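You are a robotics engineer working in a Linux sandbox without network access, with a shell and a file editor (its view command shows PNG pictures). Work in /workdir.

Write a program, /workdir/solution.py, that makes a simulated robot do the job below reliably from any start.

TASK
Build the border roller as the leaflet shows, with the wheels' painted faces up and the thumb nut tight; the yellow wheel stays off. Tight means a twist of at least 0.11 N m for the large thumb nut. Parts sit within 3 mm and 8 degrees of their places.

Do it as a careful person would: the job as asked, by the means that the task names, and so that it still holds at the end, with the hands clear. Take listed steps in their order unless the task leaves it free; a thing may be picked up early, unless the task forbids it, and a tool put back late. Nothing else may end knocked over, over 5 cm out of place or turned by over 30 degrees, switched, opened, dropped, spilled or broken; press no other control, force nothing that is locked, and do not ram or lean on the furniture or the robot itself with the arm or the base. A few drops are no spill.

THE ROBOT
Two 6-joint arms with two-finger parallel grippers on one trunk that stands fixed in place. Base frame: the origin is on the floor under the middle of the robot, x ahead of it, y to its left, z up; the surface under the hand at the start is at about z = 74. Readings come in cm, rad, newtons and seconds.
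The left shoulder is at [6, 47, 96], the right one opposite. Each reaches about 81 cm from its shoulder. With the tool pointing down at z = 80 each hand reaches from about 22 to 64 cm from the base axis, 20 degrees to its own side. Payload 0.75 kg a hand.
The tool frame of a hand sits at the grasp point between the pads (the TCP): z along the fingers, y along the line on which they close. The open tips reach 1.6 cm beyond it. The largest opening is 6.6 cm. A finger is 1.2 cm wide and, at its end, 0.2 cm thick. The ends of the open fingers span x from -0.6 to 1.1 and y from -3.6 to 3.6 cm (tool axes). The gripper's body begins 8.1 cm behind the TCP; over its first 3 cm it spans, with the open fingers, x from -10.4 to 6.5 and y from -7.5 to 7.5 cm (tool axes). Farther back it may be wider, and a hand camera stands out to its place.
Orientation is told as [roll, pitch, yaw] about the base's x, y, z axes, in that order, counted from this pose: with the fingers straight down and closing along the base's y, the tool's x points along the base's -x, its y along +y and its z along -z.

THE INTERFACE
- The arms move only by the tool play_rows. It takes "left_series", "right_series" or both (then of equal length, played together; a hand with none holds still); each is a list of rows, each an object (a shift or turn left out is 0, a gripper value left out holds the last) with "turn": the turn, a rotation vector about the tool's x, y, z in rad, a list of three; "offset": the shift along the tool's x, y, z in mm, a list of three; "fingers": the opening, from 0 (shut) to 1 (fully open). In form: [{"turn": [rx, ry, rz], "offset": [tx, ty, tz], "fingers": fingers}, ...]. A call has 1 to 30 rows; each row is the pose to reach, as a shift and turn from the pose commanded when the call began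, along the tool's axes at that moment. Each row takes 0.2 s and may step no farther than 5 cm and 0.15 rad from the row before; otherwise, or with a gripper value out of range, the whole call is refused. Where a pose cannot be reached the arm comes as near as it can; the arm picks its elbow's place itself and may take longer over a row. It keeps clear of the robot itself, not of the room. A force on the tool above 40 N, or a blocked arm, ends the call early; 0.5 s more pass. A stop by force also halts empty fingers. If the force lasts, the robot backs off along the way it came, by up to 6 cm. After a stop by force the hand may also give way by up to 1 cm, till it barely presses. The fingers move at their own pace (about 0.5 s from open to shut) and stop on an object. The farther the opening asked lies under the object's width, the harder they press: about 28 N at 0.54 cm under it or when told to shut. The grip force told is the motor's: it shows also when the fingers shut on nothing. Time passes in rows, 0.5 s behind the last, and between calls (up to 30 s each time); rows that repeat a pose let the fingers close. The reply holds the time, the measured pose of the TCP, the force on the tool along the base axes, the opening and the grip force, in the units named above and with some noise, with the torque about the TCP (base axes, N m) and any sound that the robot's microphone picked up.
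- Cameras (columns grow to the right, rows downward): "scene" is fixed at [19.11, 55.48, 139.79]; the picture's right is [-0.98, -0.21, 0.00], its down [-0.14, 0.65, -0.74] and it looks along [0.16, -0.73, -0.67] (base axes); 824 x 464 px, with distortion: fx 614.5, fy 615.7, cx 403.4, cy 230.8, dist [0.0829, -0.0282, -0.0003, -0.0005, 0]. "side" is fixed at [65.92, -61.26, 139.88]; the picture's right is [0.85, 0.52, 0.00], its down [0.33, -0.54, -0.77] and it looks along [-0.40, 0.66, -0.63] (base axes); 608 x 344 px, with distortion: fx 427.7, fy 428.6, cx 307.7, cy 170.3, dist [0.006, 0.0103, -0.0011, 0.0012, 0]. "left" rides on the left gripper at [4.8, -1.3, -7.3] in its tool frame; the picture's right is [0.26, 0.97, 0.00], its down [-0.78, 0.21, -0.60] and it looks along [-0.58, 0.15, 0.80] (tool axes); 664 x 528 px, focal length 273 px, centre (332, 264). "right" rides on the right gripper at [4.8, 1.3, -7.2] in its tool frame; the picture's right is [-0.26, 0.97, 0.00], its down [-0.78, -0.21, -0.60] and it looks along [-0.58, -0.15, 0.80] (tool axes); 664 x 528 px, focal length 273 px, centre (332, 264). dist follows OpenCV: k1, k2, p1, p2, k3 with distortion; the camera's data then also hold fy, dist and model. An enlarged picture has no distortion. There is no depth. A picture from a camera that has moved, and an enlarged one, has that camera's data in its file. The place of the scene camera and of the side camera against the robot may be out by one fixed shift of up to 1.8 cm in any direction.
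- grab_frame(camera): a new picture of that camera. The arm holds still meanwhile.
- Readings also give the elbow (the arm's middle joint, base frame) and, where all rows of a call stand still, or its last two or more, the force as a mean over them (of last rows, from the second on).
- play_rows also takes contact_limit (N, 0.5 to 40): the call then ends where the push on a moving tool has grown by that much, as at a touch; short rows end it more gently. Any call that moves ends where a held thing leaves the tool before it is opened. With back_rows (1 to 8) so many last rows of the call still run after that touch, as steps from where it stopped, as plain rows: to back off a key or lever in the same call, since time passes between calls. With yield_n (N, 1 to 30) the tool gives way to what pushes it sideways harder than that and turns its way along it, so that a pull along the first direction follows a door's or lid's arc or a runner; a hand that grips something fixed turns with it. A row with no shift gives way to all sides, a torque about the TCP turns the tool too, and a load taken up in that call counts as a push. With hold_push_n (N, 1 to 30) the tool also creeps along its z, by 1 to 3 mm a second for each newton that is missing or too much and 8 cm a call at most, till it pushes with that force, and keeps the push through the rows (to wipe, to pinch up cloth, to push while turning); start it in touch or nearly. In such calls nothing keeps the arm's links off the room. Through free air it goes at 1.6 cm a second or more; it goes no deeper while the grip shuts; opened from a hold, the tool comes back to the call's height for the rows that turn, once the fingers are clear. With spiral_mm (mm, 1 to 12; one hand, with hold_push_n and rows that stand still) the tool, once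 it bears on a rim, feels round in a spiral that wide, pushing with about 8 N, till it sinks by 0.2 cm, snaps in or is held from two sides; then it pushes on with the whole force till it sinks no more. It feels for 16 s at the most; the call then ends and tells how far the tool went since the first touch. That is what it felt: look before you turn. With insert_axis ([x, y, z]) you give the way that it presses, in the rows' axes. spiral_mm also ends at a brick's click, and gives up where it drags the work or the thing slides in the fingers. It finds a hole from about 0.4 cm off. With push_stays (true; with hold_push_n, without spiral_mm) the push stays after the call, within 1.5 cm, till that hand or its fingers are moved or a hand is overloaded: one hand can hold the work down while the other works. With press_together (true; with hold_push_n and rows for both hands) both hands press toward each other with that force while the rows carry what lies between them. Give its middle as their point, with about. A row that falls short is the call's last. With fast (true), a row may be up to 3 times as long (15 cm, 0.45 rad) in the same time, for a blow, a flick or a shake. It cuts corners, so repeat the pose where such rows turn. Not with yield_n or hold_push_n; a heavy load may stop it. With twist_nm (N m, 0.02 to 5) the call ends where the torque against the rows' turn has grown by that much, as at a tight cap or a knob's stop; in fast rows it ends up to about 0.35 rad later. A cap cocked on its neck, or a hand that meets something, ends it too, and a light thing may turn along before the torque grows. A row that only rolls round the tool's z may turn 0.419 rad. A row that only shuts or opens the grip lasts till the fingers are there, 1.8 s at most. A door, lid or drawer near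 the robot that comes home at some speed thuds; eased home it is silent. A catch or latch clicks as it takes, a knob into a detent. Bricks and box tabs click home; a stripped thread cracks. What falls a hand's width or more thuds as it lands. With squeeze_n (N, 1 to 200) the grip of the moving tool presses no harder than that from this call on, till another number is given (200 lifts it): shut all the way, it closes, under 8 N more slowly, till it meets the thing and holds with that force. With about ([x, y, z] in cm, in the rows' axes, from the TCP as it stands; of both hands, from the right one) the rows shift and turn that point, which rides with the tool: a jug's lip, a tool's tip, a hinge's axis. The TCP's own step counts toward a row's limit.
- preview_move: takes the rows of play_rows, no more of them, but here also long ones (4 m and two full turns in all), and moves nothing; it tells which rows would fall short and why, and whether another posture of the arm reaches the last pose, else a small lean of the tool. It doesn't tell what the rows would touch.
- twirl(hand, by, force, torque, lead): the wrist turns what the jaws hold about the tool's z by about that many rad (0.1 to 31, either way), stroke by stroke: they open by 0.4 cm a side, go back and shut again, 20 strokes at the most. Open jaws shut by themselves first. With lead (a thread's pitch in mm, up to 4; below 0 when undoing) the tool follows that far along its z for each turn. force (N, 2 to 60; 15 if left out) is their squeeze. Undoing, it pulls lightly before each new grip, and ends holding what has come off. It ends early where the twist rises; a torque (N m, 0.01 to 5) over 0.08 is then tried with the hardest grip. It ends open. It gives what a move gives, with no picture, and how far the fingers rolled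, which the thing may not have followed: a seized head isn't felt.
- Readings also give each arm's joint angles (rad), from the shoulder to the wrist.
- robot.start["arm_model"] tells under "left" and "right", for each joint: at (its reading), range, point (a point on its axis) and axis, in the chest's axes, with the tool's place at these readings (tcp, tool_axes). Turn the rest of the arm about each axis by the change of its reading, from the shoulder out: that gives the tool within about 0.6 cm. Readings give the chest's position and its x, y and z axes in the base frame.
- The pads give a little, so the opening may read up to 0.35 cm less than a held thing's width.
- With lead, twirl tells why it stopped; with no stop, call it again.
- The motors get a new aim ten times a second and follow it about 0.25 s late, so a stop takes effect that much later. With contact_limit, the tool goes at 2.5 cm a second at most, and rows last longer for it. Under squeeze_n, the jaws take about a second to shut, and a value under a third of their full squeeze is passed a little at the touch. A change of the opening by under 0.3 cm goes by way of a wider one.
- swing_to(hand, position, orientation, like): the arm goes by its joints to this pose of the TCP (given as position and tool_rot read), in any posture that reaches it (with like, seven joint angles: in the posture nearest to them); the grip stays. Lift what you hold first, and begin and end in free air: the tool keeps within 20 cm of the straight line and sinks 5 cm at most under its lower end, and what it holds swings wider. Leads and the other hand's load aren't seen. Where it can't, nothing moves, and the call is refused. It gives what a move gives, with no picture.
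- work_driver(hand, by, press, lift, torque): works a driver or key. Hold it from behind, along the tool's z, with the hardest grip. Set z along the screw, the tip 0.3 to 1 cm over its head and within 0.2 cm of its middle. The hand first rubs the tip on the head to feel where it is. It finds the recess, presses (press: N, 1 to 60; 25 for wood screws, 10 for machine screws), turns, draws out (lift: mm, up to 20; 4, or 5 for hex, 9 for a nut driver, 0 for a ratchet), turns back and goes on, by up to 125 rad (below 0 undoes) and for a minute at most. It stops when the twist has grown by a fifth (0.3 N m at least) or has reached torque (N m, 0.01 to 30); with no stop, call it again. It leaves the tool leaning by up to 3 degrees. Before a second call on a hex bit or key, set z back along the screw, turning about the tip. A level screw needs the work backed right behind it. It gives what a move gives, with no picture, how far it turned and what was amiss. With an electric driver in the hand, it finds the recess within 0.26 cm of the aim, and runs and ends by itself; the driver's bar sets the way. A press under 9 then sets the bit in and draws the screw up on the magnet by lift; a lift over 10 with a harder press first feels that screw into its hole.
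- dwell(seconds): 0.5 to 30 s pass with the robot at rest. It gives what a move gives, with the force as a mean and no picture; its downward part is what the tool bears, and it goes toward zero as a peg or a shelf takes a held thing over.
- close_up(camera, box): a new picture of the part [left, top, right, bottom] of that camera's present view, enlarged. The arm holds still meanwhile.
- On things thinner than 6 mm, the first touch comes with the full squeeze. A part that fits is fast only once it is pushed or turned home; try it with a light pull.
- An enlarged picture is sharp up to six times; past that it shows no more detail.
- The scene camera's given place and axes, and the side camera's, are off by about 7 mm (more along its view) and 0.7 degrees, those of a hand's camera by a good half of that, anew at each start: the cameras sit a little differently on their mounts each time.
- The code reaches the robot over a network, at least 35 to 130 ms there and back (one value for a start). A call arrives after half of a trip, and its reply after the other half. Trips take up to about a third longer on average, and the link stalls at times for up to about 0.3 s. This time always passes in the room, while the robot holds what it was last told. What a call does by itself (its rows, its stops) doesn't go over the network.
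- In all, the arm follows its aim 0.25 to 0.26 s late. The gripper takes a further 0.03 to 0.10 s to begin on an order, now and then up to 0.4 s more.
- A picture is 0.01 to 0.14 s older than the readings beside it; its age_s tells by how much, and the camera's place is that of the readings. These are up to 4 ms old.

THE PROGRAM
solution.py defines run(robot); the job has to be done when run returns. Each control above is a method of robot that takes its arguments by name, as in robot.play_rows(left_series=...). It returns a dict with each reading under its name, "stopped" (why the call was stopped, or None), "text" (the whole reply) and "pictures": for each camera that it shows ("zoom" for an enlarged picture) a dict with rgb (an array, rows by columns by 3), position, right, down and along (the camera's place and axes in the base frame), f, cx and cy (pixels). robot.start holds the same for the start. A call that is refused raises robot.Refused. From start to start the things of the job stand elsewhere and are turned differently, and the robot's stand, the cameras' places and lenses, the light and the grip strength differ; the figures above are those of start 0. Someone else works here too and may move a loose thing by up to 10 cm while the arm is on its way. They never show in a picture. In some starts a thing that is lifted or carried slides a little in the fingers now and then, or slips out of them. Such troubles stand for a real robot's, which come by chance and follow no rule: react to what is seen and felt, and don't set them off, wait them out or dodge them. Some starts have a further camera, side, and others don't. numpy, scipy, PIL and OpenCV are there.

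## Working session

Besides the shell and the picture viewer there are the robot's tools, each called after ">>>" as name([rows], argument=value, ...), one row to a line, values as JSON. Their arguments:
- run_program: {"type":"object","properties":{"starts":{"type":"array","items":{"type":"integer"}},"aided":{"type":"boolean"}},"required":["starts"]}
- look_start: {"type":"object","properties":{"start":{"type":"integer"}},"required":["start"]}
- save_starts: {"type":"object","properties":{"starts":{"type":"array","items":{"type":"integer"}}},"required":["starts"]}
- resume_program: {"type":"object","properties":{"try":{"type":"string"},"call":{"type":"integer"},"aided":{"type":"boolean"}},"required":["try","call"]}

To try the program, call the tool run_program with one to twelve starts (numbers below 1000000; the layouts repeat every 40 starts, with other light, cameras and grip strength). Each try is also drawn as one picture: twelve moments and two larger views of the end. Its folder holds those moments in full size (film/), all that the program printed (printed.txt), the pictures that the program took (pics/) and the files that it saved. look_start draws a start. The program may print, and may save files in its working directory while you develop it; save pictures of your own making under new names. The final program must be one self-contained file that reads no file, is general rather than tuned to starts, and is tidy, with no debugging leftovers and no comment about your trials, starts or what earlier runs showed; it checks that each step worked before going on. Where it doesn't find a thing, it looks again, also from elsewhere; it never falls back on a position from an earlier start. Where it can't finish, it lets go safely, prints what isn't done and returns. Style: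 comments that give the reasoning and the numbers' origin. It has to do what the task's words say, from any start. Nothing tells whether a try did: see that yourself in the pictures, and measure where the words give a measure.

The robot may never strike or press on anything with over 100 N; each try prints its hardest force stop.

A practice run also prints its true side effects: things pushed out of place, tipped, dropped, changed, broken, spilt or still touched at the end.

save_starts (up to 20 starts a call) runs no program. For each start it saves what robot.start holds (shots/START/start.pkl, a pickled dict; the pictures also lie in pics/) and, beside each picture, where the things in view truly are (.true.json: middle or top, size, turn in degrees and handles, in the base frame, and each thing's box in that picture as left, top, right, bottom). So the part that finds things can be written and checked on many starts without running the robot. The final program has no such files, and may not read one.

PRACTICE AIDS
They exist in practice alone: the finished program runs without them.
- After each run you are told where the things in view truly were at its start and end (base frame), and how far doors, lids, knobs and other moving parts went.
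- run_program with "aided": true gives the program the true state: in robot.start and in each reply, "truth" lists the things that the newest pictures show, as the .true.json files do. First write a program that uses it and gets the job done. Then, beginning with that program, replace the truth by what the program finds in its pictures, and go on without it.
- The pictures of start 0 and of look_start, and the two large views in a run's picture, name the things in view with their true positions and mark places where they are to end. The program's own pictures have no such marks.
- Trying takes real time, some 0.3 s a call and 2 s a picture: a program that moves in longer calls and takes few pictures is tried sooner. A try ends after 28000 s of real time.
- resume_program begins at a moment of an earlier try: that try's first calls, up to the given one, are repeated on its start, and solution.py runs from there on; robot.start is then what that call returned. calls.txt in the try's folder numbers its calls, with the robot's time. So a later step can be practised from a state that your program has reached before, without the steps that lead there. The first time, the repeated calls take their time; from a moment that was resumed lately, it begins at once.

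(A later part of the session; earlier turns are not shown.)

```bash
cd /workdir; cat src/c_find.py src/d_plan.py
```

```text
# ---------------------------------------------------------------- finding the things

# The table is searched on this grid, which spans what the two arms reach.
CELL = 0.2
GRID = np.stack(np.meshgrid(np.arange(12, 72, CELL), np.arange(-42, 42, CELL), [TABLE], indexing="ij"), -1)[:, :, 0]

# The handle's half width along its length, from the axle.
HANDLE_LENGTH = 17.8
HANDLE_OUTLINE = [(2.2, 0.95), (4.5, 0.95), (11, 1.45), (16.4, 1.35), (17.4, 1.0), (HANDLE_LENGTH, 0)]

Sighting = namedtuple("Sighting", "thing view pixel")


class Thing:
    """A part that stands on the table. p is the middle of its top face, for the handle the
    axle's tip; `way` is the heading from the axle along the handle."""

    def __init__(self, kind, p, way=0.0):
        self.kind, self.shape, self.way = kind, SHAPES[kind], way
        self.p = at(p, self.shape.height)


def band(image, inner, outer):
    """The mean of a grid image over a ring round each cell."""
    steps = np.arange(-int(outer / CELL), int(outer / CELL) + 1) * CELL
    distance = np.hypot(*np.meshgrid(steps, steps))
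    kernel = ((distance >= inner) & (distance <= outer)).astype(np.float32)
    return cv2.filter2D(image.astype(np.float32), -1, kernel / kernel.sum())


def peaks(score, least):
    """The grid points of a score's peaks, the best first."""
    cells = np.argwhere((score == ndimage.maximum_filter(score, 11)) & (score > least))
    found = []
    for cell in sorted(map(tuple, cells), key=lambda cell: -score[cell]):
        if all(flat_distance(GRID[cell], other) > 2 for other in found):
            found.append(GRID[cell])
    return found


def learn_camera(arm, views):
    """The mat fills most of the table, so its colour is the median of what is not dark.
    What is dark from every pose is the arm's own fingers."""
    colours = np.vstack([view.sample(GRID[100:215:3, 125:295:3], view.raw).reshape(-1, 3) for view in views])
    light = colours.mean(1)
    arm.mat_colour = np.median(colours[light > 0.5 * np.percentile(light, 80)], axis=0)
    lightest = np.max([view.raw.mean(2) for view in views], axis=0) / arm.mat_colour.mean()
    arm.clear = cv2.erode((lightest > 0.55).astype(np.float32), np.ones((9, 9)))


def find_wheels(views, kinds):
    """Sightings of the wheels. An uncalibrated arm sees a thing up to 6 cm off its place,
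    but there is one wheel of each colour, so the colour tells which sightings go together."""
    seen = {kind: [] for kind in kinds}
    for view in views:
        top = view.sample(GRID + WHEEL.height * UP)
        for kind in kinds:
            painted = hue_distance(top, PAINTS[kind]) < 0.4
            for point in peaks(band(painted, 1.3, 2.1) - band(painted, 0, 0.9), 0.6)[:3]:
                centre, _, match = view.fit(WHEEL, point + WHEEL.height * UP, 0.4)
                if match > 0.5 and view.kind_at(WHEEL, centre) == kind:
                    seen[kind].append((view, centre))
    sightings = []
    for kind, found in seen.items():
        groups = [[(view, b) for view, b in found if flat_distance(a, b) < 7] for _, a in found]
        group = max(groups, key=len, default=[])
        if group:
            wheel = Thing(kind, np.median([centre for _, centre in group], axis=0))
            sightings += [Sighting(wheel, view, view.project(centre)) for view, centre in group]
    return sightings


def calibrate(arms, sightings):
    """Finds each arm's errors and the things' places together, so that the sightings of a
    thing from all poses of both arms agree. Returns the sightings that do."""
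    things = list(dict.fromkeys(s.thing for s in sightings))
    # What the task tells of the errors: 2 to 6 degrees in all, and a camera some
    # millimetres and under a degree off its mount. The places are hardly held at all.
    spread = np.r_[np.radians([2, 1.5, 1.5, 3, 2, 3]), [0.5] * 3, np.radians([0.4] * 3)]
    spread = np.r_[spread, spread, [20] * 2 * len(things)]
    expected = np.concatenate([np.zeros(24)] + [thing.p[:2] for thing in things])

    def misses(x):
        """In units of 0.3 pixels of the whole picture, the scatter of a fit."""
        errors = dict(zip(arms, x[:24].reshape(2, 12)))
        points = {thing: np.r_[xy, thing.p[2]] for thing, xy in zip(things, x[24:].reshape(-1, 2))}
        poses = {view: view.arm.camera_pose(view.q, errors[view.arm]) for view in {s.view for s in sightings}}
        return np.array([(s.view.project(points[s.thing], poses[s.view]) - s.pixel)
                         * s.view.arm.picture["f"] / s.view.f / 0.3 for s in sightings])

    def residuals(x, softness):
        miss = misses(x)
        miss /= (1 + (miss ** 2).sum(1, keepdims=True) / softness ** 2) ** 0.25
        return np.r_[miss.ravel(), (x - expected) / spread]

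    x = np.r_[arms[0].errors, arms[1].errors, expected[24:]]
    for softness, cut in ((10, 30), (3, 6), (3, 6)):
        x = least_squares(residuals, x, args=(softness,), x_scale="jac", max_nfev=15).x
        sightings = [s for s, miss in zip(sightings, misses(x)) if np.linalg.norm(miss) < cut]
        if len(sightings) < 10:
            raise Trouble("the parts are not seen well enough to calibrate the arms")
    for arm, errors in zip(arms, x[:24].reshape(2, 12)):
        arm.errors = errors
    for thing, xy in zip(things, x[24:].reshape(-1, 2)):
        thing.p = at(xy, thing.shape.height)
    calibrate.rms = misses(x).std() * .3 #DEV
    return sightings


def plan_view(views):
    """The table from above: the median of all views at the height of the low parts. Tall
    things and prints on the slanting leaflet lie elsewhere in each view, and fade."""
    level = GRID + 0.7 * UP
    stack = np.array([view.sample(level) for view in views])
    shown = np.array([view.sample(level, view.arm.clear) > 0.99 for view in views])
    stack[~shown] = np.inf
    middle = (shown.sum(0) // 2)[None, :, :, None]
    return np.nan_to_num(np.take_along_axis(np.sort(stack, axis=0), middle, 0)[0], posinf=0)


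def is_ground(colour):
    """Grey mat or the wooden table beside it."""
    return ((hue_distance(colour, GREY) < 0.17) | (hue_distance(colour, BOARD) < 0.2)) & (colour.mean(-1) > 0.45)


def find_small_parts(views, plan):
    """Sightings of spacers and nut: spots darker or yellower than the ground round them,
    whose rims fit in most views that show them."""
    ground = cv2.medianBlur(np.clip(150 * plan, 1, 255).astype(np.uint8), 25) / 150
    share = plan / ground
    spots = {"spacer": share.mean(2) < 0.75, "nut": share[..., 2] < 0.75 * share[..., 1]}
    sightings = []
    for kind, spot in spots.items():
        shape = SHAPES[kind]
        for point in peaks(band(spot, 0, shape.radius) - band(spot, 1.8, 2.4), 0.45)[:20]:
            around = point + 1.5 * heading(np.arange(6.0))[None]
            near = [view for view in views if view.sample(around, view.arm.clear).min() > 0.99
                    and flat_distance(view.c, point) < 1.5 * (view.c[2] - TABLE)]
            fits = [(view, *view.fit(shape, at(point, shape.height), 0.8)) for view in near]
            fits = [(view, centre) for view, centre, _, match in fits
                    if match > 0.55 and view.kind_at(shape, centre) == kind
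                    and is_ground(view.colour(at(centre, 0.7), 2.0))]
            if fits and len(fits) >= len(near) / 2:
                thing = Thing(kind, np.median([centre for _, centre in fits], axis=0))
                sightings += [Sighting(thing, view, view.project(centre)) for view, centre in fits]
    return sightings


def find_handle(plan):
    """The handle's outline, tried at all headings: brown inside, ground outside. The head
    counts by being anything but mat, since wheels may cover it."""
    brown = ((hue_distance(plan, BROWN) < 0.19) & (plan.mean(2) < 0.9)).astype(np.float32)
    ground = is_ground(plan) * (1 - brown)
    head = band((hue_distance(plan, GREY) > 0.15) | (plan.mean(2) < 0.5), 1.2, 1.9)
    steps = np.arange(-100, 101) * CELL
    x, y = np.meshgrid(steps, steps, indexing="ij")
    best = (0.0, None)
    for way in np.radians(np.arange(-180, 180, 3)):
        along, across = x * np.cos(way) + y * np.sin(way), np.abs(y * np.cos(way) - x * np.sin(way))
        outside = np.where(along < HANDLE_LENGTH, across - np.interp(along, *zip(*HANDLE_OUTLINE)),
                           np.hypot(along - HANDLE_LENGTH, across))
        inner, outer = (along > 2.8) & (outside < 0), (along > 2.8) & (outside > 0.2) & (outside < 1.2)
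        score = (cv2.filter2D(brown, -1, inner / inner.sum(), borderType=cv2.BORDER_CONSTANT)
                 * cv2.filter2D(ground, -1, outer / outer.sum(), borderType=cv2.BORDER_CONSTANT) * (1 + head) / 2)
        cell = np.unravel_index(score.argmax(), score.shape)
        if score[cell] > best[0]:
            best = (score[cell], Thing("handle", GRID[cell], way))
    find_handle.score = best[0] #DEV
    return best[1] if best[0] > 0.5 else None


# ---------------------------------------------------------------- room to move

REACH = 59.3            # shoulder to wrist; the arm is straight at 60.6
EASY_REACH = 55.5       # beyond this the elbow grows hard to set finely
TRAVEL_HEIGHT = 13.5    # of the fingertips: over the axle (10.3) and the globe segments (10.9)
PLATFORM = 17.5         # the front edge of the robot's platform, 9.3 above the table
AXLE_GRIP = 6.0         # the height at which the handle is gripped by its axle
YAWS = np.radians(np.arange(-180, 180, 15))
LEANS = np.radians([0, 10, 15, 20, 25, 30, 35, 40, -10, -20, -28])
ATTITUDES = attitude(YAWS, LEANS[:, None])

# The underside of the gripper's body, from the task's figures, then the hand camera and the wrist.
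BODY = np.array([(x, y, -8.1) for x in np.linspace(-10.4, 6.5, 8) for y in np.linspace(-7.5, 7.5, 7)
                 if x > -6 or abs(y) < 3]
                + [(x, y, -6.6) for x in (3.5, 6.3) for y in (-2.8, 0, 2.8)]
                + [(x, 0, -13) for x in (-10.4, 6.5)]
                + [(x, y, -19) for x, y in ((5, 0), (-5, 0), (0, 5), (0, -5))])
BODY_GAP = (0.3, 2.5, 2)     # least and wanted room round the body, and its weight
IMPOSSIBLE = 1000.0


def shortfall(gap, least, wanted, weight):
    """The cost of having less room than wanted."""
    return weight * np.maximum(wanted - gap, 0) ** 2 + IMPOSSIBLE * (gap < least)


def placed(points, p, R):
    """Points of the tool, at its poses p and R."""
    return p[..., None, :] + points @ np.swapaxes(R, -1, -2)


def finger_points(opening):
    """The outer edges of the fingers, which widen from their tips to the body."""
    return np.array([(x * (0.8 + 0.15 * back), y * (opening / 2 + 0.3 + 0.38 * back), FINGER_TIP - back)
                     for back in (0, 1.6, 3.5, 5.5, 7.5) for x in (-1, 1) for y in (-1, 1)])


def jaw_opening(shape):
    """0.8 cm of air on each side of the thing, as far as the jaws go."""
    return min(OPENING, 2 * shape.radius + 1.6)


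def grip_offset(shape, R):
    """From the middle of a thing's top face to the TCP that grips it with these tool axes.
    The tips' lowest corner stays clear of what the thing stands on; the axle is gripped on
    its plain shank."""
    sine, cosine = np.abs(R[..., 2, 0]), -R[..., 2, 2]
    tips = (AXLE_GRIP if shape is AXLE else 0.15 if shape is SPACER else 0.3) + 0.6 * sine
    crossing = tips + (0.35 if shape is SPACER else 0.6)    # where the tool's axis meets the thing's
    along = (crossing - tips) / cosine - FINGER_TIP
    return (crossing - shape.height)[..., None] * UP + along[..., None] * R[..., 2]


class Room:
    """What stands round the work, as far as the hands can meet it."""

    def __init__(self, plan, things):
        x, y = GRID[:, 0, 0], GRID[0, :, 1]
        places = np.vstack([self.outline(thing) for thing in things])
        # The leaflet's white foot is not surely told from the mat, so it is taken to begin
        # right behind the farthest thing. The drying board is the wood to the right.
        self.leaflet = places[:, 0].max() + 4
        wood = (hue_distance(plan, BOARD) < 0.3).sum(0) * CELL > 15
        right_end = places[:, 1].min()
        self.board = min(right_end - 3, 1 + max(y[wood & (y < right_end)], default=right_end))
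        mat = (hue_distance(plan, GREY) < 0.15) & (plan.mean(2) > 0.6)
        self.left = y[mat[(x > places[:, 0].min()) & (x < self.leaflet)].mean(0) > 0.6].max()
        self.near = max(PLATFORM, x[mat[:, (y > self.board) & (y < self.left)].mean(1) > 0.6].min())

    @staticmethod
    def outline(thing):
        """The middle of a round part, or points along the handle."""
        steps = np.linspace(0, HANDLE_LENGTH - 1.5, 9) if thing.kind == "handle" else np.zeros(1)
        return thing.p + steps[:, None] * heading(thing.way)

    def clearance(self, points, things):
        """How far points are from things and surroundings, the table aside. Leaflet and globe
        segments lean away by 36 and 13 degrees."""
        x, y, height = points[..., 0], points[..., 1], points[..., 2] - TABLE
        gaps = [(self.leaflet - x) * 0.81 + height * 0.59,
                np.maximum(y - self.board + 0.23 * height, height - 11.5),
                np.maximum(x - PLATFORM, height - 9.3)]
        for thing in things:
            away = np.linalg.norm(points[..., None, :2] - self.outline(thing)[:, :2], axis=-1)
            if thing.kind == "handle":
                gaps += [np.maximum(away.min(-1) - HEAD.radius, height - HEAD.height),
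                         np.maximum(away[..., 0] - WHEEL.radius, height - AXLE.height)]
            else:
                gaps.append(np.maximum(away[..., 0] - thing.shape.radius, height - thing.shape.height))
        return np.min(gaps, axis=0)

    def free(self, points, things):
        """How far points on the table are from the things and from the mat's edge."""
        x, y = points[..., 0], points[..., 1]
        gaps = [x - self.near, self.leaflet - x, y - self.board, self.left - y]
        for thing in things:
            radius = WHEEL.radius if thing.kind == "handle" else thing.shape.radius
            gaps.append(np.linalg.norm(points[..., None, :2] - self.outline(thing)[:, :2], axis=-1).min(-1) - radius)
        return np.min(gaps, axis=0)

    def cost(self, arm, p, R, opening, things):
        """How awkward poses are: a stretched arm, a rolled wrist, little room for the hand.
        It includes rising from there to the travel height."""
        wrist = p - WRIST * R[..., 2] - arm.shoulder
        raised = wrist + (TABLE + TRAVEL_HEIGHT + FINGER_TIP - p[..., 2:]) * UP
        stretch = np.maximum(np.linalg.norm(wrist, axis=-1), np.linalg.norm(raised, axis=-1))
        roll = np.abs(arm.roll(p, R))
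        body = placed(BODY, p, R)
        body_gap = np.minimum(self.clearance(body, things), body[..., 2] - TABLE + 0.5).min(-1)
        finger_gap = self.clearance(placed(finger_points(opening), p, R), things).min(-1)
        return (shortfall(REACH - stretch, 0, REACH - EASY_REACH, 1) + 0.3 * roll ** 2 + IMPOSSIBLE * (roll > 2.85)
                + shortfall(body_gap, *BODY_GAP) + shortfall(finger_gap, -0.2, 1.0, 10))

    def grips(self, arm, shape, tops, things, R=ATTITUDES):
        """The cost of gripping a shape whose top is at `tops`, by lean and yaw."""
        return self.cost(arm, tops[..., None, None, :] + grip_offset(shape, R), R, jaw_opening(shape), things)


# ---------------------------------------------------------------- choosing what to do

ORDER = ["spacer", "blue", "spacer", "green", "spacer", "red", "nut"]    # from the leaflet

HOLD_AT = 14.5          # how far from the axle the second hand holds the handle
HOLD_LEANS = np.radians([20, 28, 36, -20, -28])
ARMS_APART = 19.0       # the gripper's body spans 10.4 to one side and 7.5 to the others

# In the units of Room.cost: leaning the tool, and each extra carry.
LEAN_COST = (np.degrees(LEANS[:, None]) / 10) ** 2
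CARRY_COST = 12.0

# A thing, the arm and the tool axes to pick it up and to put it on. Without a spot it goes on the axle.
Carry = namedtuple("Carry", "cost thing arm pick_R put_R spot", defaults=[None])


def stack_height(count):
    return HEAD.height + sum(SHAPES[kind].height for kind in ORDER[:count])


def cheapest(costs):
    return np.unravel_index(np.argmin(costs), costs.shape)


def view_offset(arm):
    """Where the axle's tip lies in the tool's frame when the camera looks straight down on
    it: well clear of a wheel in the fingers, and 2.5 cm beyond their tips."""
    return np.array([4.3, -1.2 * arm.sign, FINGER_TIP + 2.5])


def hold_poses(tips, ways):
    """The poses in which a hand can hold the handle's far end, leaning away from the axle."""
    ways = np.asarray(ways)[..., None]
    R = attitude(ways + np.pi * (HOLD_LEANS > 0), HOLD_LEANS)
    return at(tips, GRIP.height)[..., None, :] + HOLD_AT * heading(ways) + grip_offset(GRIP, R), R


class Planner:
    """Knows where the things are, and weighs the ways of building."""

    def __init__(self, arms):
        self.arms = arms
        self.parts, self.handle, self.room = [], None, None    # parts: those lying on the table
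        self.built = 0                                         # how much of ORDER is on the axle

    def others(self, *without):
        return [thing for thing in self.parts + [self.handle] if thing not in without]

    def other_arm(self, arm):
        return self.arms[arm is self.arms[0]]

    def spots(self, radius, things):
        """Points 2 cm apart where a thing of that radius has room on the mat."""
        points = GRID[::10, ::10].reshape(-1, 3)
        return points[self.room.free(points, things) > radius]

    def look_costs(self, arm, tips):
        """Of looking straight down on the axle, by yaw."""
        R = ATTITUDES[0]
        return self.room.cost(arm, tips[..., None, :] - R @ view_offset(arm), R, 0, [])

    def reach_costs(self, arm, tips):
        """Of working on the axle's tip with the tool upright."""
        grips = self.room.grips(arm, NUT, tips, [], ATTITUDES[:1])[..., 0, :]
        return np.maximum(self.look_costs(arm, tips), grips).min(-1)

    def hold_costs(self, arm, tips, ways):
        """Of holding the handle, by lean, while the other arm works at the axle."""
        p, R = hold_poses(tips, ways)
        costs = self.room.cost(arm, p, R, jaw_opening(GRIP), [part for part in self.parts if part.kind not in ORDER])
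        wrist, tips = p - WRIST * R[..., 2], tips[..., None, :]
        gaps = line_distance(tips, wrist, arm.shoulder), line_distance(wrist, tips, self.other_arm(arm).shoulder)
        return costs + shortfall(np.minimum(*gaps), ARMS_APART, ARMS_APART + 4, 0.2)

    def screw_costs(self, tips, ways):
        """Of tightening the nut with the left and with the right arm."""
        return np.array([self.reach_costs(arm, tips) + self.hold_costs(self.other_arm(arm), tips, ways).min(-1)
                         for arm in self.arms])

    def crowding(self, part, tips):
        """The cost of picking the part when the axle stands at `tips`."""
        things = self.others(part, self.handle)
        costs = np.min([self.room.grips(arm, part.shape, part.p, things) for arm in self.arms], axis=0) + LEAN_COST
        body = placed(BODY, part.p + grip_offset(part.shape, ATTITUDES), ATTITUDES) - tips[:, None, None, None]
        gap = np.maximum(np.hypot(body[..., 0], body[..., 1]) - WHEEL.radius, body[..., 2]).min(-1)
        return (costs + shortfall(gap, *BODY_GAP)).min((1, 2))

    def route_costs(self, arm, part, tops):
        """Of picking the part at `tops`, and of putting it on the axle, each by lean and yaw.
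        The part has to stay level, so the lean is the same for both."""
        picks = self.room.grips(arm, part.shape, tops, self.others(part))
        seat = at(self.handle.p, stack_height(self.built + 1))
        puts = self.room.grips(arm, part.shape, seat, self.others(part, self.handle))
        return picks + LEAN_COST, np.maximum(puts, self.look_costs(arm, self.handle.p)) + LEAN_COST

    def direct(self, arm, part):
        picks, puts = self.route_costs(arm, part, part.p)
        costs = picks.min(1) + puts.min(1)
        lean = costs.argmin()
        return Carry(costs[lean], part, arm, ATTITUDES[lean, picks[lean].argmin()], ATTITUDES[lean, puts[lean].argmin()])

    def relays(self, part):
        """For each arm, the best way to set the part down where it can be taken to the axle."""
        things = self.others(part)
        spots = self.spots(part.shape.radius + 1.5, things)
        spots = at(spots[np.argsort(np.linalg.norm(spots - self.handle.p, axis=1))[:120]], part.shape.height)
        routes = [self.route_costs(arm, part, spots) for arm in self.arms]
        onward = np.min([(picks.min(-1) + puts.min(-1)).min(-1) for picks, puts in routes], axis=0)
        onward += CARRY_COST + 0.05 * np.linalg.norm(spots - part.p, axis=1)
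        for arm in self.arms:
            picks = self.room.grips(arm, part.shape, part.p, things) + LEAN_COST
            puts = self.room.grips(arm, part.shape, spots, things)
            costs = onward[:, None, None] + puts + picks.min(1)[:, None]
            spot, lean, yaw = cheapest(costs)
            yield Carry(costs.min(), part, arm, ATTITUDES[lean, picks[lean].argmin()], ATTITUDES[lean, yaw], spots[spot])

    def next_carry(self):
        parts = [part for part in self.parts if part.kind == ORDER[self.built]]
        options = [self.direct(arm, part) for part in parts for arm in self.arms]
        if min(option.cost for option in options) > CARRY_COST:
            options += [option for part in parts for option in self.relays(part)]
        return min(options, key=lambda option: option.cost)

    def handle_carry(self):
        """The handle is best built on where both arms reach the axle from above and one
        can hold its far end. Returns how to get it there, or None if it may stay."""
        handle, room, parts = self.handle, self.room, self.parts
        spots = self.spots(HEAD.radius + 1, parts)
        near = [np.linalg.norm(spots - at(arm.shoulder, 0), axis=1) for arm in self.arms]
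        tips = np.vstack([handle.p, at(spots[np.argsort(np.max(near, axis=0))[:160]], AXLE.height)])
        steps = np.arange(-8, 9)                     # turns of up to 120 degrees, in steps of YAWS
        turns = steps * (YAWS[1] - YAWS[0])
        ways = handle.way + turns

        # About half of the parts need a relay for each arm that does not reach the axle.
        costs = self.screw_costs(tips[:, None], ways).min(0)
        for arm in self.arms:
            costs += (len(ORDER) - self.built) / 2 * np.minimum(self.reach_costs(arm, tips), CARRY_COST)[:, None]
        costs += sum(self.crowding(part, tips) for part in parts if part.kind in ORDER)[:, None]
        stay = costs[0, steps == 0][0]

        def outlines(share):
            """The handle's middle line at that share of its way, by station and turn."""
            along = np.linspace(0, HANDLE_LENGTH - 1.5, 9)[:, None] * heading(handle.way + share * turns)[:, None]
            return at(handle.p + share * (tips - handle.p), HEAD.height)[:, None, None] + along

        costs += shortfall(room.free(outlines(1), parts).min(-1) - HEAD.radius, 0.5, 2, 3)
        for share in (0.25, 0.5, 0.75):
            costs += IMPOSSIBLE * (room.clearance(outlines(share), []).min(-1) < HEAD.radius)
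        costs += CARRY_COST + 0.05 * np.linalg.norm(tips - handle.p, axis=1)[:, None] + turns ** 2

        options = []
        for arm in self.arms:
            picks = room.grips(arm, AXLE, handle.p, []) + LEAN_COST
            puts = room.grips(arm, AXLE, tips, [])
            total = costs[..., None, None] + picks + np.stack([np.roll(puts, -step, -1) for step in steps], 1)
            tip, turn, lean, yaw = cheapest(total)
            R = ATTITUDES[lean, yaw]
            options.append(Carry(total.min(), handle, arm, R, rot(turns[turn] * UP) @ R, tips[tip]))
        best = min(options, key=lambda option: option.cost)
        self.stay = stay #DEV
        return best if best.cost < stay else None
```

```bash
cd /workdir; cat src/e_job.py
```

```text
# ---------------------------------------------------------------- the job

# Survey poses of the left hand (x, y, height above the table, yaw, lean), mirrored for the
# right. Together they see all that the arms reach, and they differ enough in every joint to
# tell the joint offsets apart.
SURVEY = [(32, 20, 30, 0.0, -0.35), (46, 22, 28, 0.0, -0.3), (42, 12, 21, 1.6, -0.15),
          (36, 3, 20, -0.3, 0.15), (28, 20, 20, -1.0, 0.0), (46, 12, 20, -2.0, -0.2),
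          (44, 8, 19, -3.0, -0.35), (30, 22, 22, -2.8, -0.2)]
PARK = (27, 30, 32)
ATTEMPTS = 8

# The nut drops 0.45 cm over the tip before the thread begins, and runs down 0.6 cm more at
# 1 mm a turn. The wrist rolls 3.05 rad either way, so eight strokes do.
NUT_LEAD_IN = 0.45
NUT_SEATED = stack_height(len(ORDER)) + 0.1    # its top; it bears on the axle's shoulder
STROKE = 2.6
# The twist read includes about 0.05 N m of the wrist's friction and as much of noise, so
# these readings leave a margin over the 0.11 N m asked. The fingers slip at about 0.35.
TWIST_AIM, TWIST_ENOUGH = 0.28, 0.22

Load = namedtuple("Load", "arm thing hold R")    # a thing in the hand, and how it was picked


class Job(Planner):
    def __init__(self, robot):
        super().__init__([Arm(robot, "left"), Arm(robot, "right")])
        self.robot = robot
        self.busy = list(self.arms)     # the arms that are not parked
        self.holder = None              # the arm that holds the handle
        self.load = None
        self.sightings = []
        self.surveys = 0
        self.tight = False

    # ---- getting about

    def rise(self, arm):
        lack = TABLE + TRAVEL_HEIGHT + FINGER_TIP - arm.p[2]
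        if lack > 1:
            arm.move(arm.p + lack * UP)

    def park(self, arm):
        self.rise(arm)
        p = at((PARK[0], arm.sign * PARK[1]), PARK[2])
        arm.travel(p, attitude(arm.outward(p)))
        self.busy.remove(arm)

    def go_over(self, arm, p, R, opening=None):
        """Brings the hand over p at the travel height, or to p if that is higher."""
        other = self.other_arm(arm)
        if other in self.busy and other is not self.holder:
            self.park(other)
        if arm not in self.busy:
            self.busy.append(arm)
        self.rise(arm)
        arm.travel(at(p, max(p[2] - TABLE, TRAVEL_HEIGHT + FINGER_TIP)), R, opening)

    # ---- looking

    def survey(self):
        """Looks the table over with both hands, calibrates them and finds the things. The
        poses shift from one survey to the next."""
        views, shift = [], self.surveys % 3
        self.surveys += 1
        for arm in self.arms:
            for x, y, height, yaw, lean in SURVEY:
                p = at((x - 2 * shift, arm.sign * (y + 3 * shift)), height + 2 * shift)
                self.go_over(arm, p, attitude(arm.sign * (yaw + 0.2 * shift), lean), OPENING)
                views.append(arm.look())
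            if arm.clear is None:
                learn_camera(arm, views[-len(SURVEY):])
        pickle.dump((self.robot.start, [(v.arm.side, v.q, dict(rgb=v.raw, f=v.f, cx=v.middle[0], cy=v.middle[1])) for v in views]), open(f"survey{self.surveys}.pkl", "wb")) #DEV
        loose = [kind for kind in PAINTS if kind not in ORDER[:self.built]]
        seen = []
        for find in (lambda: find_wheels(views, loose), lambda: find_small_parts(views, plan_view(views))):
            new = find()
            self.sightings = calibrate(self.arms, self.sightings + new)
            seen += [s for s in new if any(s is kept for kept in self.sightings)]
            for view in views:
                view.update()
        plan = plan_view(views)
        handle = find_handle(plan)
        if handle is None:
            raise Setback("the handle is not to be seen")
        self.handle = handle
        self.parts = [part for part in dict.fromkeys(s.thing for s in seen)
                      if flat_distance(part.p, handle.p) > HEAD.radius]
        self.room = self.room or Room(plan, self.others())
        say("survey", [(t.kind, t.p[:2].round(1).tolist()) for t in self.others()], np.degrees(self.handle.way).round(), find_handle.score, round(calibrate.rms, 2), [round(float(v), 1) for v in vars(self.room).values()]) #DEV
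        for a in self.arms: say("  errors", a.errors[:6] * 57.3, a.errors[6:9] * 10, a.errors[9:] * 57.3) #DEV

    def missing(self):
        """The parts still to go on that were not found on the table."""
        return list((Counter(ORDER[self.built:]) - Counter(part.kind for part in self.parts)).elements())

    def take_stock(self):
        """Surveys, twice if a part does not show. One that is missing may have got onto the axle."""
        for _ in range(2):
            self.survey()
            if self.surveys > 1 and self.built < len(ORDER) and ORDER[self.built] in self.missing():
                costs = np.array([self.look_costs(arm, self.handle.p) for arm in self.arms])
                side, yaw = cheapest(costs)
                if costs.min() < IMPOSSIBLE and self.next_is_on(self.arms[side], ATTITUDES[0, yaw]):
                    self.built += 1
            if not self.missing():
                break

    def find_part(self, arm, part, reach):
        """Looks whether the part is still within `reach` of its place, and notes where."""
        view = arm.look(part.p, part.shape.radius + reach + 0.5)
        centre, _, match = view.fit(part.shape, part.p, reach)
        say("  find", part.kind, 10 * (centre - part.p)[:2], round(match, 2), view.kind_at(part.shape, centre)) #DEV
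        if match < 0.4 or view.kind_at(part.shape, centre) != part.kind:
            raise Setback(f"the {part.kind} part is not where it was")
        part.p = centre

    def find_work(self, view, reach):
        """Finds the handle by the widest face that shows from above: the last wheel's, or
        else the handle's head."""
        count = self.built // 2 * 2
        expected = at(self.handle.p, stack_height(count))
        centre, _, match = view.fit(STACKED_WHEEL if count else HEAD, expected, reach)
        say("  work", 10 * (centre - expected)[:2], round(match, 2)) #DEV
        if match < 0.3:
            raise Setback("the handle is not where it was")
        self.handle.p = at(centre, AXLE.height)

    def look_down(self, arm, R):
        """A view straight down the axle, with the tool upright at the yaw of R."""
        R = attitude(yaw_of(R))
        p = self.handle.p - R @ view_offset(arm)
        self.go_over(arm, p + UP, R)
        arm.move(p, R)
        return arm.look(self.handle.p, 3.0)

    def find_tip(self, arm, R):
        """The axle's tip is small, so the work under it is found first."""
        view = self.look_down(arm, R)
        self.find_work(view, 1.5)
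        tip, _, match = view.fit(AXLE, self.handle.p, 0.3)
        say("  tip", 10 * (tip - self.handle.p)[:2], round(match, 2)) #DEV
        if match < 0.3:
            raise Setback("the axle's tip is not to be seen")
        self.handle.p = tip

    def next_is_on(self, arm, R):
        """Whether the next part sits round the axle at its height, a wheel with its paint up.
        From above, the height shows only in the size, to about 0.3 cm."""
        kind = ORDER[self.built]
        expected = at(self.handle.p, NUT_SEATED + 0.4 if kind == "nut" else stack_height(self.built + 1))
        view = self.look_down(arm, R)
        centre, _, match = view.fit(STACKED[kind], expected, 0.8, 0.6)
        say("  on?", kind, 10 * (centre - expected), round(match, 2), view.kind_at(SHAPES[kind], centre)) #DEV
        return match > 0.4 and view.kind_at(SHAPES[kind], centre) == kind

    def find_in_hand(self, arm, shape, expected):
        """The middle of the held part's top face and its axis, in the tool's frame."""
        centre, axis = arm.p + arm.R @ expected[0], arm.R @ expected[1]
        view = arm.look(centre, shape.radius + 0.9)
        centre, axis, match = view.fit(shape, centre, 0.7, 0.6, 0.3, axis)
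        found = arm.R.T @ (centre - arm.p), arm.R.T @ axis
        say("  in hand", 10 * (found[0] - expected[0]), 57.3 * (found[1] - expected[1]), round(match, 2), "at", found[0], "w", arm.width) #DEV
        if match < 0.5:
            raise Setback("the part does not sit well in the fingers")
        self.load = self.load._replace(hold=found)
        return found

    def find_way(self, arm):
        """Looks across the handle's far end, 2.8 cm wide, for its heading."""
        step = np.radians(0.5)
        turns = step * np.arange(-40, 41)
        points = at(self.handle.p, 1.2) + np.linspace(12, 16, 9)[:, None, None] * heading(self.handle.way + turns)
        brown = np.median(hue_distance(arm.look().sample(points), BROWN), axis=0) < 0.2
        say("  way", "".join(".#"[int(b)] for b in brown), np.degrees(turns[brown].mean())) #DEV
        if not 2 < step * brown.sum() * HOLD_AT < 4:
            raise Setback("the handle's far end is not where it was")
        self.handle.way += turns[brown].mean()

    def find_nut(self, arm, expected):
        """The middle of the nut's top, on the axle."""
        top, _, match = arm.look(expected, 2.2).fit(NUT, expected, 0.6, 0.6)
        say("  nut", 10 * (top - at(self.handle.p, NUT_SEATED)), round(match, 2)) #DEV
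        if match < 0.5:
            raise Setback("the nut is not on the axle")
        return top

    # ---- handling

    def close_on(self, arm, shape, p, R):
        """Comes down to p in ever shorter steps, each of which corrects the last, and grips."""
        for height in (1.8, 0.7, 0.0):
            arm.move(p + height * UP, R)
        arm.jaws(0)
        say("  closed", arm.width, 10 * (arm.p - p)) #DEV
        if abs(arm.width - 2 * shape.radius + 0.15) > 0.45:
            raise Setback("the fingers did not close on the part")

    def pick(self, arm, thing, R):
        """Grips the thing. Returns its hold: its top's middle and its axis in the tool's frame."""
        say("PICK", thing.kind, thing.p[:2], arm.side, np.degrees(yaw_of(R)).round(), np.degrees(np.arcsin(-R[2, 0])).round()) #DEV
        shape, offset = thing.shape, grip_offset(thing.shape, R)
        self.go_over(arm, thing.p + offset, R, jaw_opening(shape))
        if thing is self.handle:
            self.find_work(arm.look(at(thing.p, stack_height(self.built)), 5.0), 2.0)
            arm.move(thing.p + offset + 5.5 * UP, R)
            self.find_work(arm.look(at(thing.p, stack_height(self.built)), 3.5), 0.8)
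        else:
            self.find_part(arm, thing, 2.0)
            arm.move(thing.p + offset + 3.5 * UP, R)
            self.find_part(arm, thing, 0.8)
        self.close_on(arm, shape, thing.p + offset, R)
        self.load = Load(arm, thing, (arm.R.T @ (thing.p - arm.p), arm.R.T @ UP), R)
        return self.load.hold

    def upright(self, hold, R):
        """The tool axes nearest to R with which the held part stands upright."""
        return rot(np.cross(R @ hold[1], UP)) @ R

    def bring(self, arm, hold, top, R, **options):
        """Moves the held thing's top to that point. Returns how far it is off."""
        arm.move(top - R @ hold[0], R, **options)
        return arm.p + arm.R @ hold[0] - top

    def let_go(self, arm):
        self.load = None
        arm.jaws(arm.width + 1.8)
        self.rise(arm)

    def set_down(self, spot, R):
        """Sets the load down. The handle travels just high enough to clear the parts."""
        arm, thing, hold, _ = self.load
        top = at(spot, thing.shape.height)
        if thing is self.handle:
            self.bring(arm, hold, at(arm.p + arm.R @ hold[0], AXLE.height + 3), arm.R, pace=1.0)
            self.bring(arm, hold, top + 3 * UP, R, pace=1.5)
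        else:
            self.go_over(arm, top - R @ hold[0], R)
        R = self.upright(hold, R)
        for height in (2.0, 0.8, -0.1):
            miss = self.bring(arm, hold, top + height * UP, R, learn=height > 0)
        say("  set down", 10 * miss) #DEV
        thing.p = at(top + miss, thing.shape.height)
        self.let_go(arm)

    def shift(self, carry):
        """Takes the handle or a part to another spot on the table."""
        say("SHIFT to", carry.spot[:2], np.degrees(wrap(yaw_of(carry.put_R) - yaw_of(carry.pick_R))).round(), "cost", round(carry.cost)) #DEV
        hold = self.pick(carry.arm, carry.thing, carry.pick_R)
        if carry.thing is not self.handle:
            self.rise(carry.arm)
            self.find_in_hand(carry.arm, carry.thing.shape, hold)
        self.set_down(carry.spot, carry.put_R)
        carry.thing.way += yaw_of(carry.put_R) - yaw_of(carry.pick_R)

    def enter(self, R):
        """Brings the load's hole over the axle's tip and lowers it. Returns the tool's axes
        if it went on, and None if it came to rest on the tip."""
        arm, part, hold, _ = self.load
        self.find_tip(arm, R)
        entry = self.handle.p + part.shape.height * UP
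        self.bring(arm, hold, entry + 2.2 * UP, self.upright(hold, R))
        hold = self.find_in_hand(arm, part.shape, hold)
        R = self.upright(hold, R)
        for height in (1.3, 0.8, 0.4):
            miss = self.bring(arm, hold, entry + height * UP, R)
        say("  aimed", 10 * miss) #DEV
        for depth in (0.0, 0.3, 0.6) if part.kind == "nut" else (0.5, 1.0):
            miss = self.bring(arm, hold, entry - depth * UP, R, pace=0.5, learn=False)
            say("    depth", depth, 10 * miss, arm.reply[arm.side + "_ft_force"]) #DEV
        # A part that rests on the tip holds the hand up, or else gives way in the fingers.
        hold = self.find_in_hand(arm, part.shape, hold)
        sunk = entry[2] - (arm.p + arm.R @ hold[0])[2]
        say("    sunk", round(10 * sunk, 1)) #DEV
        return R if sunk > (NUT_LEAD_IN if part.kind == "nut" else depth) / 2 else None

    def thread(self, carry):
        """Puts a part on the axle: a ring down to the stack, the nut down to the thread."""
        say("THREAD cost", round(carry.cost), np.degrees(yaw_of(carry.put_R)).round()) #DEV
        arm, part = carry.arm, carry.thing
        hold = self.pick(arm, part, carry.pick_R)
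        self.rise(arm)
        self.find_in_hand(arm, part.shape, hold)
        for _ in range(3):
            R = self.enter(carry.put_R)
            if R is not None:
                break
        else:
            raise Setback(f"the {part.kind} part does not go over the axle")
        hold, self.load = self.load.hold, None      # the axle holds it now
        if part.kind != "nut":
            seat = at(self.handle.p, stack_height(self.built + 1) + 0.2)
            for depth, pace in ((1.8, 0.5), (2.6, 0.5), (AXLE.height, 1.5)):
                top = np.maximum(self.handle.p + (part.shape.height - depth) * UP, seat)
                miss = self.bring(arm, hold, top, R, pace=pace, learn=False)
                say("    down", 10 * miss) #DEV
                if miss[2] > 0.7 or top[2] == seat[2]:
                    break
        self.let_go(arm)
        self.parts.remove(part)
        if not self.next_is_on(arm, R):
            raise Setback(f"the {part.kind} part is not on the axle")
        self.built += 1

    def hold_handle(self, arm):
        """Grips the handle's far end, so that the work cannot turn along with the nut."""
        handle = self.handle
        lean = self.hold_costs(arm, handle.p, handle.way).argmin()
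        say("HOLD", arm.side, np.degrees(HOLD_LEANS[lean])) #DEV
        p, R = (values[lean] for values in hold_poses(handle.p, handle.way))
        self.go_over(arm, p, R, OPENING)
        self.find_way(arm)
        p, R = (values[lean] for values in hold_poses(handle.p, handle.way))
        arm.move(p + 4 * UP, R)
        self.close_on(arm, GRIP, p, R)
        arm.relax(0)
        self.holder = arm

    def grip_nut(self, arm, top, squeeze):
        """Rolls the open fingers back and grips the nut afresh, their tips 0.9 cm under its
        top and so clear of the wheel. Returns where its top is."""
        arm.relax(jaw_opening(NUT))
        arm.roll_to(-STROKE, 0.4)
        top = self.find_nut(arm, top)
        p = top + (FINGER_TIP - 0.9) * UP
        for _ in range(3):
            if np.linalg.norm(arm.p - p) > 0.17:
                arm.move(p, attitude(yaw_of(arm.R)))
                say("   moved", 10 * (arm.p - p)) #DEV
        arm.relax(0, squeeze_n=squeeze)
        if abs(arm.width - 2 * NUT.radius + 0.15) > 0.3:
            raise Setback("the fingers did not close on the nut")
        return top

    def tighten(self, arm):
        """Turns the gripped nut in small steps. Returns the greatest twist read twice running."""
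        twists = [0.0, 0.0]
        for step in range(1, 25):
            arm.roll_to(-STROKE + 0.03 * step, 0.1)
            twists.append(arm.twist)
            if min(twists[-2:]) > TWIST_AIM or max(twists) > TWIST_AIM + 0.1 or sum(t > TWIST_ENOUGH for t in twists) > 5:
                break
        return max(map(min, twists, twists[1:]))

    def screw(self):
        """Runs the nut down with a light grip until the twist rises, then tightens it."""
        costs = self.screw_costs(self.handle.p, self.handle.way)
        if costs.min() >= IMPOSSIBLE:
            raise Trouble("the handle lies where it cannot be held while the nut is turned")
        arm = self.arms[costs.argmin()]
        say("SCREW", arm.side, costs) #DEV
        self.hold_handle(self.other_arm(arm))
        top = at(self.handle.p, NUT_SEATED + 0.4)
        R = attitude(arm.outward(top))
        self.go_over(arm, top, R, jaw_opening(NUT))
        top = self.find_nut(arm, top)
        for height in (2.5, 1.0, 0.3):
            arm.move(top + (FINGER_TIP - 0.9 + height) * UP, R)
        resists, last = False, top
        for _ in range(16):
            top = self.grip_nut(arm, top, 200 if resists else 12)
            if resists:
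                if top[2] - TABLE > NUT_SEATED + 0.4:
                    raise Trouble("the nut binds before it is down")
                twist = self.tighten(arm)
                say("  TWIST", twist) #DEV
                if twist > TWIST_ENOUGH:
                    self.tight = True
                    return
                resists = False
                continue
            if top[2] > last[2] - 0.03 and top[2] - TABLE > NUT_SEATED + 0.3:
                # The thread has not taken yet: bear on it with a few newtons.
                arm.move(arm.p - 0.15 * UP, learn=False)
            last = top
            resists = not arm.roll_to(STROKE, 0.3, twist_nm=0.1)
        raise Setback("the nut does not come tight")

    def free_hands(self):
        """Puts a load back where it was picked, lets go of all else, and gets the hands into free air."""
        if self.load and self.load.arm.width > 0.3:
            self.set_down(self.load.thing.p, self.load.R)
        self.load = None
        for arm in sorted(self.busy, key=lambda arm: arm is self.holder):
            arm.jaws(arm.width + 1.8, squeeze_n=200)
            self.rise(arm)
            arm.anchor()
            if self.holder:
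                self.park(arm)
        self.holder = None

    def build(self):
        """From wherever the work stands to its end."""
        self.take_stock()
        if stack_height(self.built) < AXLE_GRIP:
            for _ in range(3):
                carry = self.handle_carry()
                if carry is None:
                    break
                self.shift(carry)
        relays = 0
        while self.built < len(ORDER):
            if not any(part.kind == ORDER[self.built] for part in self.parts):
                raise Setback(f"the {ORDER[self.built]} part is not to be seen")
            carry = self.next_carry()
            if carry.cost >= IMPOSSIBLE or relays > 2:
                raise Trouble(f"the {carry.thing.kind} part cannot be brought to the axle")
            if carry.spot is None:
                self.thread(carry)
                relays = 0
            else:
                self.shift(carry)
                relays += 1
        self.screw()


def run(robot):
    job = Job(robot)
    for _ in range(ATTEMPTS):
        try:
            job.free_hands()
            job.build()
            break
        except (Setback, robot.Refused) as setback:
            print(f"Looking again: {setback}.")
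            say("SETBACK", setback) #DEV
        except Trouble as trouble:
            print(f"Giving up: {trouble}.")
            say("TROUBLE", trouble) #DEV
            break
    for _ in range(3):
        try:
            job.free_hands()
            for arm in list(job.busy):
                job.park(arm)
            break
        except (Setback, Trouble, robot.Refused) as setback:
            print(f"While clearing the hands: {setback}.")
    if job.tight:
        print("The roller is built and its nut is tight.")
    else:
        print("Not done:", ", ".join([f"putting on the {kind} part" for kind in ORDER[job.built:]] + ["tightening the nut"]) + ".")
```

```bash
cd /workdir; cat runs/017_start35/dev.txt | head -60; ls runs/017_start35 runs/017_start35/pics | head -60
```

```text
[58] survey [('blue', [33.1, 4.0]), ('green', [52.8, -27.6]), ('red', [50.1, 1.9]), ('yellow', [55.8, -16.5]), ('spacer', [42.7, -25.7]), ('spacer', [37.2, -23.5]), ('spacer', [36.6, -13.5]), ('nut', [38.2, -30.4]), ('handle', [58.0, -3.2])] 81.0 0.6182335 0.36 [64.5, -34.8, 17.4, 25.4]
[58]   errors [ 0.9   0.08  0.27 -3.95  0.25  0.43] [1.75 2.26 1.72] [ 0.06 -0.17 -0.16]
[58]   errors [-0.56  0.09 -0.16  2.91 -0.8   2.31] [-6.38 -3.75  3.55] [0.17 0.12 0.16]
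[58] SHIFT to [30. -2.] -105.0 cost 67
[58] PICK handle [58.  -3.2] right 60.0 35.0
[74]   work [17.64  6.64] 0.1
[74] SETBACK the handle is not where it was
[134] survey [('blue', [33.1, 4.0]), ('green', [52.9, -27.5]), ('red', [50.1, 1.9]), ('yellow', [55.9, -16.5]), ('spacer', [37.2, -23.5]), ('spacer', [36.6, -13.4]), ('spacer', [42.7, -25.7]), ('nut', [38.2, -30.3]), ('handle', [57.4, -3.2])] 78.0 0.67614335 0.36 [64.5, -34.8, 17.4, 25.4]
[134]   errors [ 0.98  0.09  0.18 -4.07  0.39  0.51] [2.07 2.39 2.05] [-0.01 -0.21 -0.18]
[134]   errors [-0.61  0.07 -0.11  2.96 -0.87  2.23] [-6.08 -3.73  3.63] [0.12 0.11 0.14]
[134] SHIFT to [30. -2.] -105.0 cost 60
[134] PICK handle [57.4 -3.2] right 60.0 35.0
[152]   work [ 0.75 -3.84] 0.19
[152] SETBACK the handle is not where it was
[220] survey [('blue', [33.1, 4.0]), ('green', [52.9, -27.6]), ('red', [50.1, 1.9]), ('yellow', [55.9, -16.5]), ('spacer', [37.2, -23.5]), ('spacer', [36.5, -13.4]), ('spacer', [42.7, -25.7]), ('nut', [38.2, -30.4]), ('handle', [57.8, -3.2])] 81.0 0.67598253 0.36 [64.5, -34.8, 17.4, 25.4]
[220]   errors [ 0.97  0.09  0.15 -4.04  0.42  0.47] [2.01 2.36 2.35] [-0.01 -0.18 -0.17]
[220]   errors [-0.61  0.08 -0.14  2.96 -0.84  2.24] [-5.92 -3.72  3.88] [0.08 0.11 0.15]
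[220] SHIFT to [30. -2.] -105.0 cost 66
[220] PICK handle [57.8 -3.2] right 60.0 35.0
[242]   work [-3.16 -3.54] 0.16
[242] SETBACK the handle is not where it was
[301] survey [('blue', [33.1, 4.0]), ('green', [52.8, -27.6]), ('red', [50.1, 1.9]), ('yellow', [55.9, -16.5]), ('spacer', [37.2, -23.5]), ('spacer', [42.7, -25.7]), ('spacer', [36.6, -13.5]), ('nut', [38.2, -30.4]), ('handle', [58.0, -3.2])] 81.0 0.6724115 0.38 [64.5, -34.8, 17.4, 25.4]
[301]   errors [ 0.96  0.08  0.12 -3.99  0.43  0.46] [1.74 2.35 2.65] [ 0.02 -0.17 -0.15]
[301]   errors [-0.62  0.06 -0.09  2.95 -0.86  2.24] [-6.   -3.7   3.73] [0.09 0.11 0.15]
[301] SHIFT to [30. -2.] -105.0 cost 67
[301] PICK handle [58.  -3.2] right 60.0 35.0
[337]   work [17.68  6.34] 0.1
[337] SETBACK the handle is not where it was
[398] survey [('blue', [33.1, 4.0]), ('green', [52.8, -27.5]), ('red', [50.1, 1.9]), ('yellow', [55.9, -16.5]), ('spacer', [37.2, -23.5]), ('spacer', [42.7, -25.7]), ('spacer', [36.6, -13.4]), ('nut', [38.2, -30.4]), ('handle', [58.0, -3.2])] 81.0 0.63804454 0.37 [64.5, -34.8, 17.4, 25.4]
[398]   errors [ 0.97  0.11  0.09 -4.    0.46  0.46] [1.83 2.34 2.66] [ 0.01 -0.18 -0.16]
[398]   errors [-0.6   0.08 -0.11  2.94 -0.86  2.26] [-5.97 -3.83  3.72] [0.09 0.14 0.16]
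[398] SHIFT to [30. -2.] -105.0 cost 67
[398] PICK handle [58.  -3.2] right 60.0 35.0
[431]   work [17.69  6.01] 0.1
[431] SETBACK the handle is not where it was
[499] survey [('blue', [33.1, 4.0]), ('green', [52.9, -27.6]), ('red', [50.1, 1.9]), ('yellow', [55.9, -16.5]), ('spacer', [36.6, -13.4]), ('spacer', [37.2, -23.5]), ('spacer', [42.7, -25.7]), ('nut', [38.2, -30.4]), ('handle', [57.8, -3.4])] 81.0 0.67584294 0.37 [64.5, -34.8, 17.4, 25.4]
[499]   errors [ 0.95  0.11  0.08 -3.98  0.45  0.44] [1.74 2.36 2.69] [ 0.02 -0.17 -0.16]
[499]   errors [-0.6   0.08 -0.11  2.94 -0.86  2.25] [-6.   -3.86  3.85] [0.09 0.14 0.17]
[499] SHIFT to [30. -2.] -105.0 cost 66
[499] PICK handle [57.8 -3.4] right 60.0 35.0
[533]   work [1.67 3.07] 0.1
[533] SETBACK the handle is not where it was
[591] survey [('blue', [33.1, 4.0]), ('green', [52.9, -27.6]), ('red', [50.1, 1.9]), ('yellow', [55.9, -16.5]), ('spacer', [36.6, -13.5]), ('spacer', [37.2, -23.5]), ('spacer', [42.7, -25.7]), ('nut', [38.2, -30.4]), ('handle', [58.0, -3.2])] 81.0 0.63577443 0.38 [64.5, -34.8, 17.4, 25.4]
[591]   errors [ 0.94  0.12  0.07 -3.97  0.47  0.45] [1.68 2.22 2.63] [ 0.02 -0.16 -0.14]
[591]   errors [-0.59  0.08 -0.09  2.94 -0.88  2.25] [-5.97 -3.81  3.81] [0.09 0.13 0.16]
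[591] SHIFT to [30. -2.] -105.0 cost 67
[591] PICK handle [58.  -3.2] right 60.0 35.0
[627]   work [17.53  6.16] 0.1
[627] SETBACK the handle is not where it was
[687] survey [('blue', [33.1, 4.0]), ('green', [52.9, -27.6]), ('red', [50.1, 1.9]), ('yellow', [55.9, -16.5]), ('spacer', [37.2, -23.5]), ('spacer', [42.7, -25.7]), ('spacer', [36.6, -13.4]), ('nut', [38.2, -30.4]), ('handle', [58.0, -3.2])] 81.0 0.6591238 0.39 [64.5, -34.8, 17.4, 25.4]
[687]   errors [ 0.94  0.11  0.09 -3.96  0.47  0.45] [1.59 2.23 2.59] [ 0.04 -0.15 -0.14]
[687]   errors [-0.58  0.09 -0.12  2.94 -0.86  2.25] [-5.92 -3.85  3.85] [0.08 0.14 0.17]
[687] SHIFT to [30. -2.] -105.0 cost 67
[687] PICK handle [58.  -3.2] right 60.0 35.0
[720]   work [17.59  5.85] 0.11
[720] SETBACK the handle is not where it was
runs/017_start35:
calls.txt
dev.txt
film
film.png
log.pkl
pics
printed.txt
solution.py
survey1.pkl
survey2.pkl
survey3.pkl
survey4.pkl
survey5.pkl
survey6.pkl
survey7.pkl
survey8.pkl

runs/017_start35/pics:
000_left.json
000_left.png
000_right.json
000_right.png
000_scene.json
000_scene.png
000_side.json
000_side.png
008_left.json
008_left.png
010_left.json
010_left.png
013_left.json
013_left.png
015_left.json
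015_left.png
018_left.json
018_left.png
020_left.json
020_left.png
023_left.json
023_left.png
025_left.json
025_left.png
029_right.json
029_right.png
031_right.json
031_right.png
034_right.json
034_right.png
036_right.json
036_right.png
039_right.json
039_right.png
041_right.json
041_right.png
044_right.json
044_right.png
046_right.json
046_right.png
049_zoom.json
```

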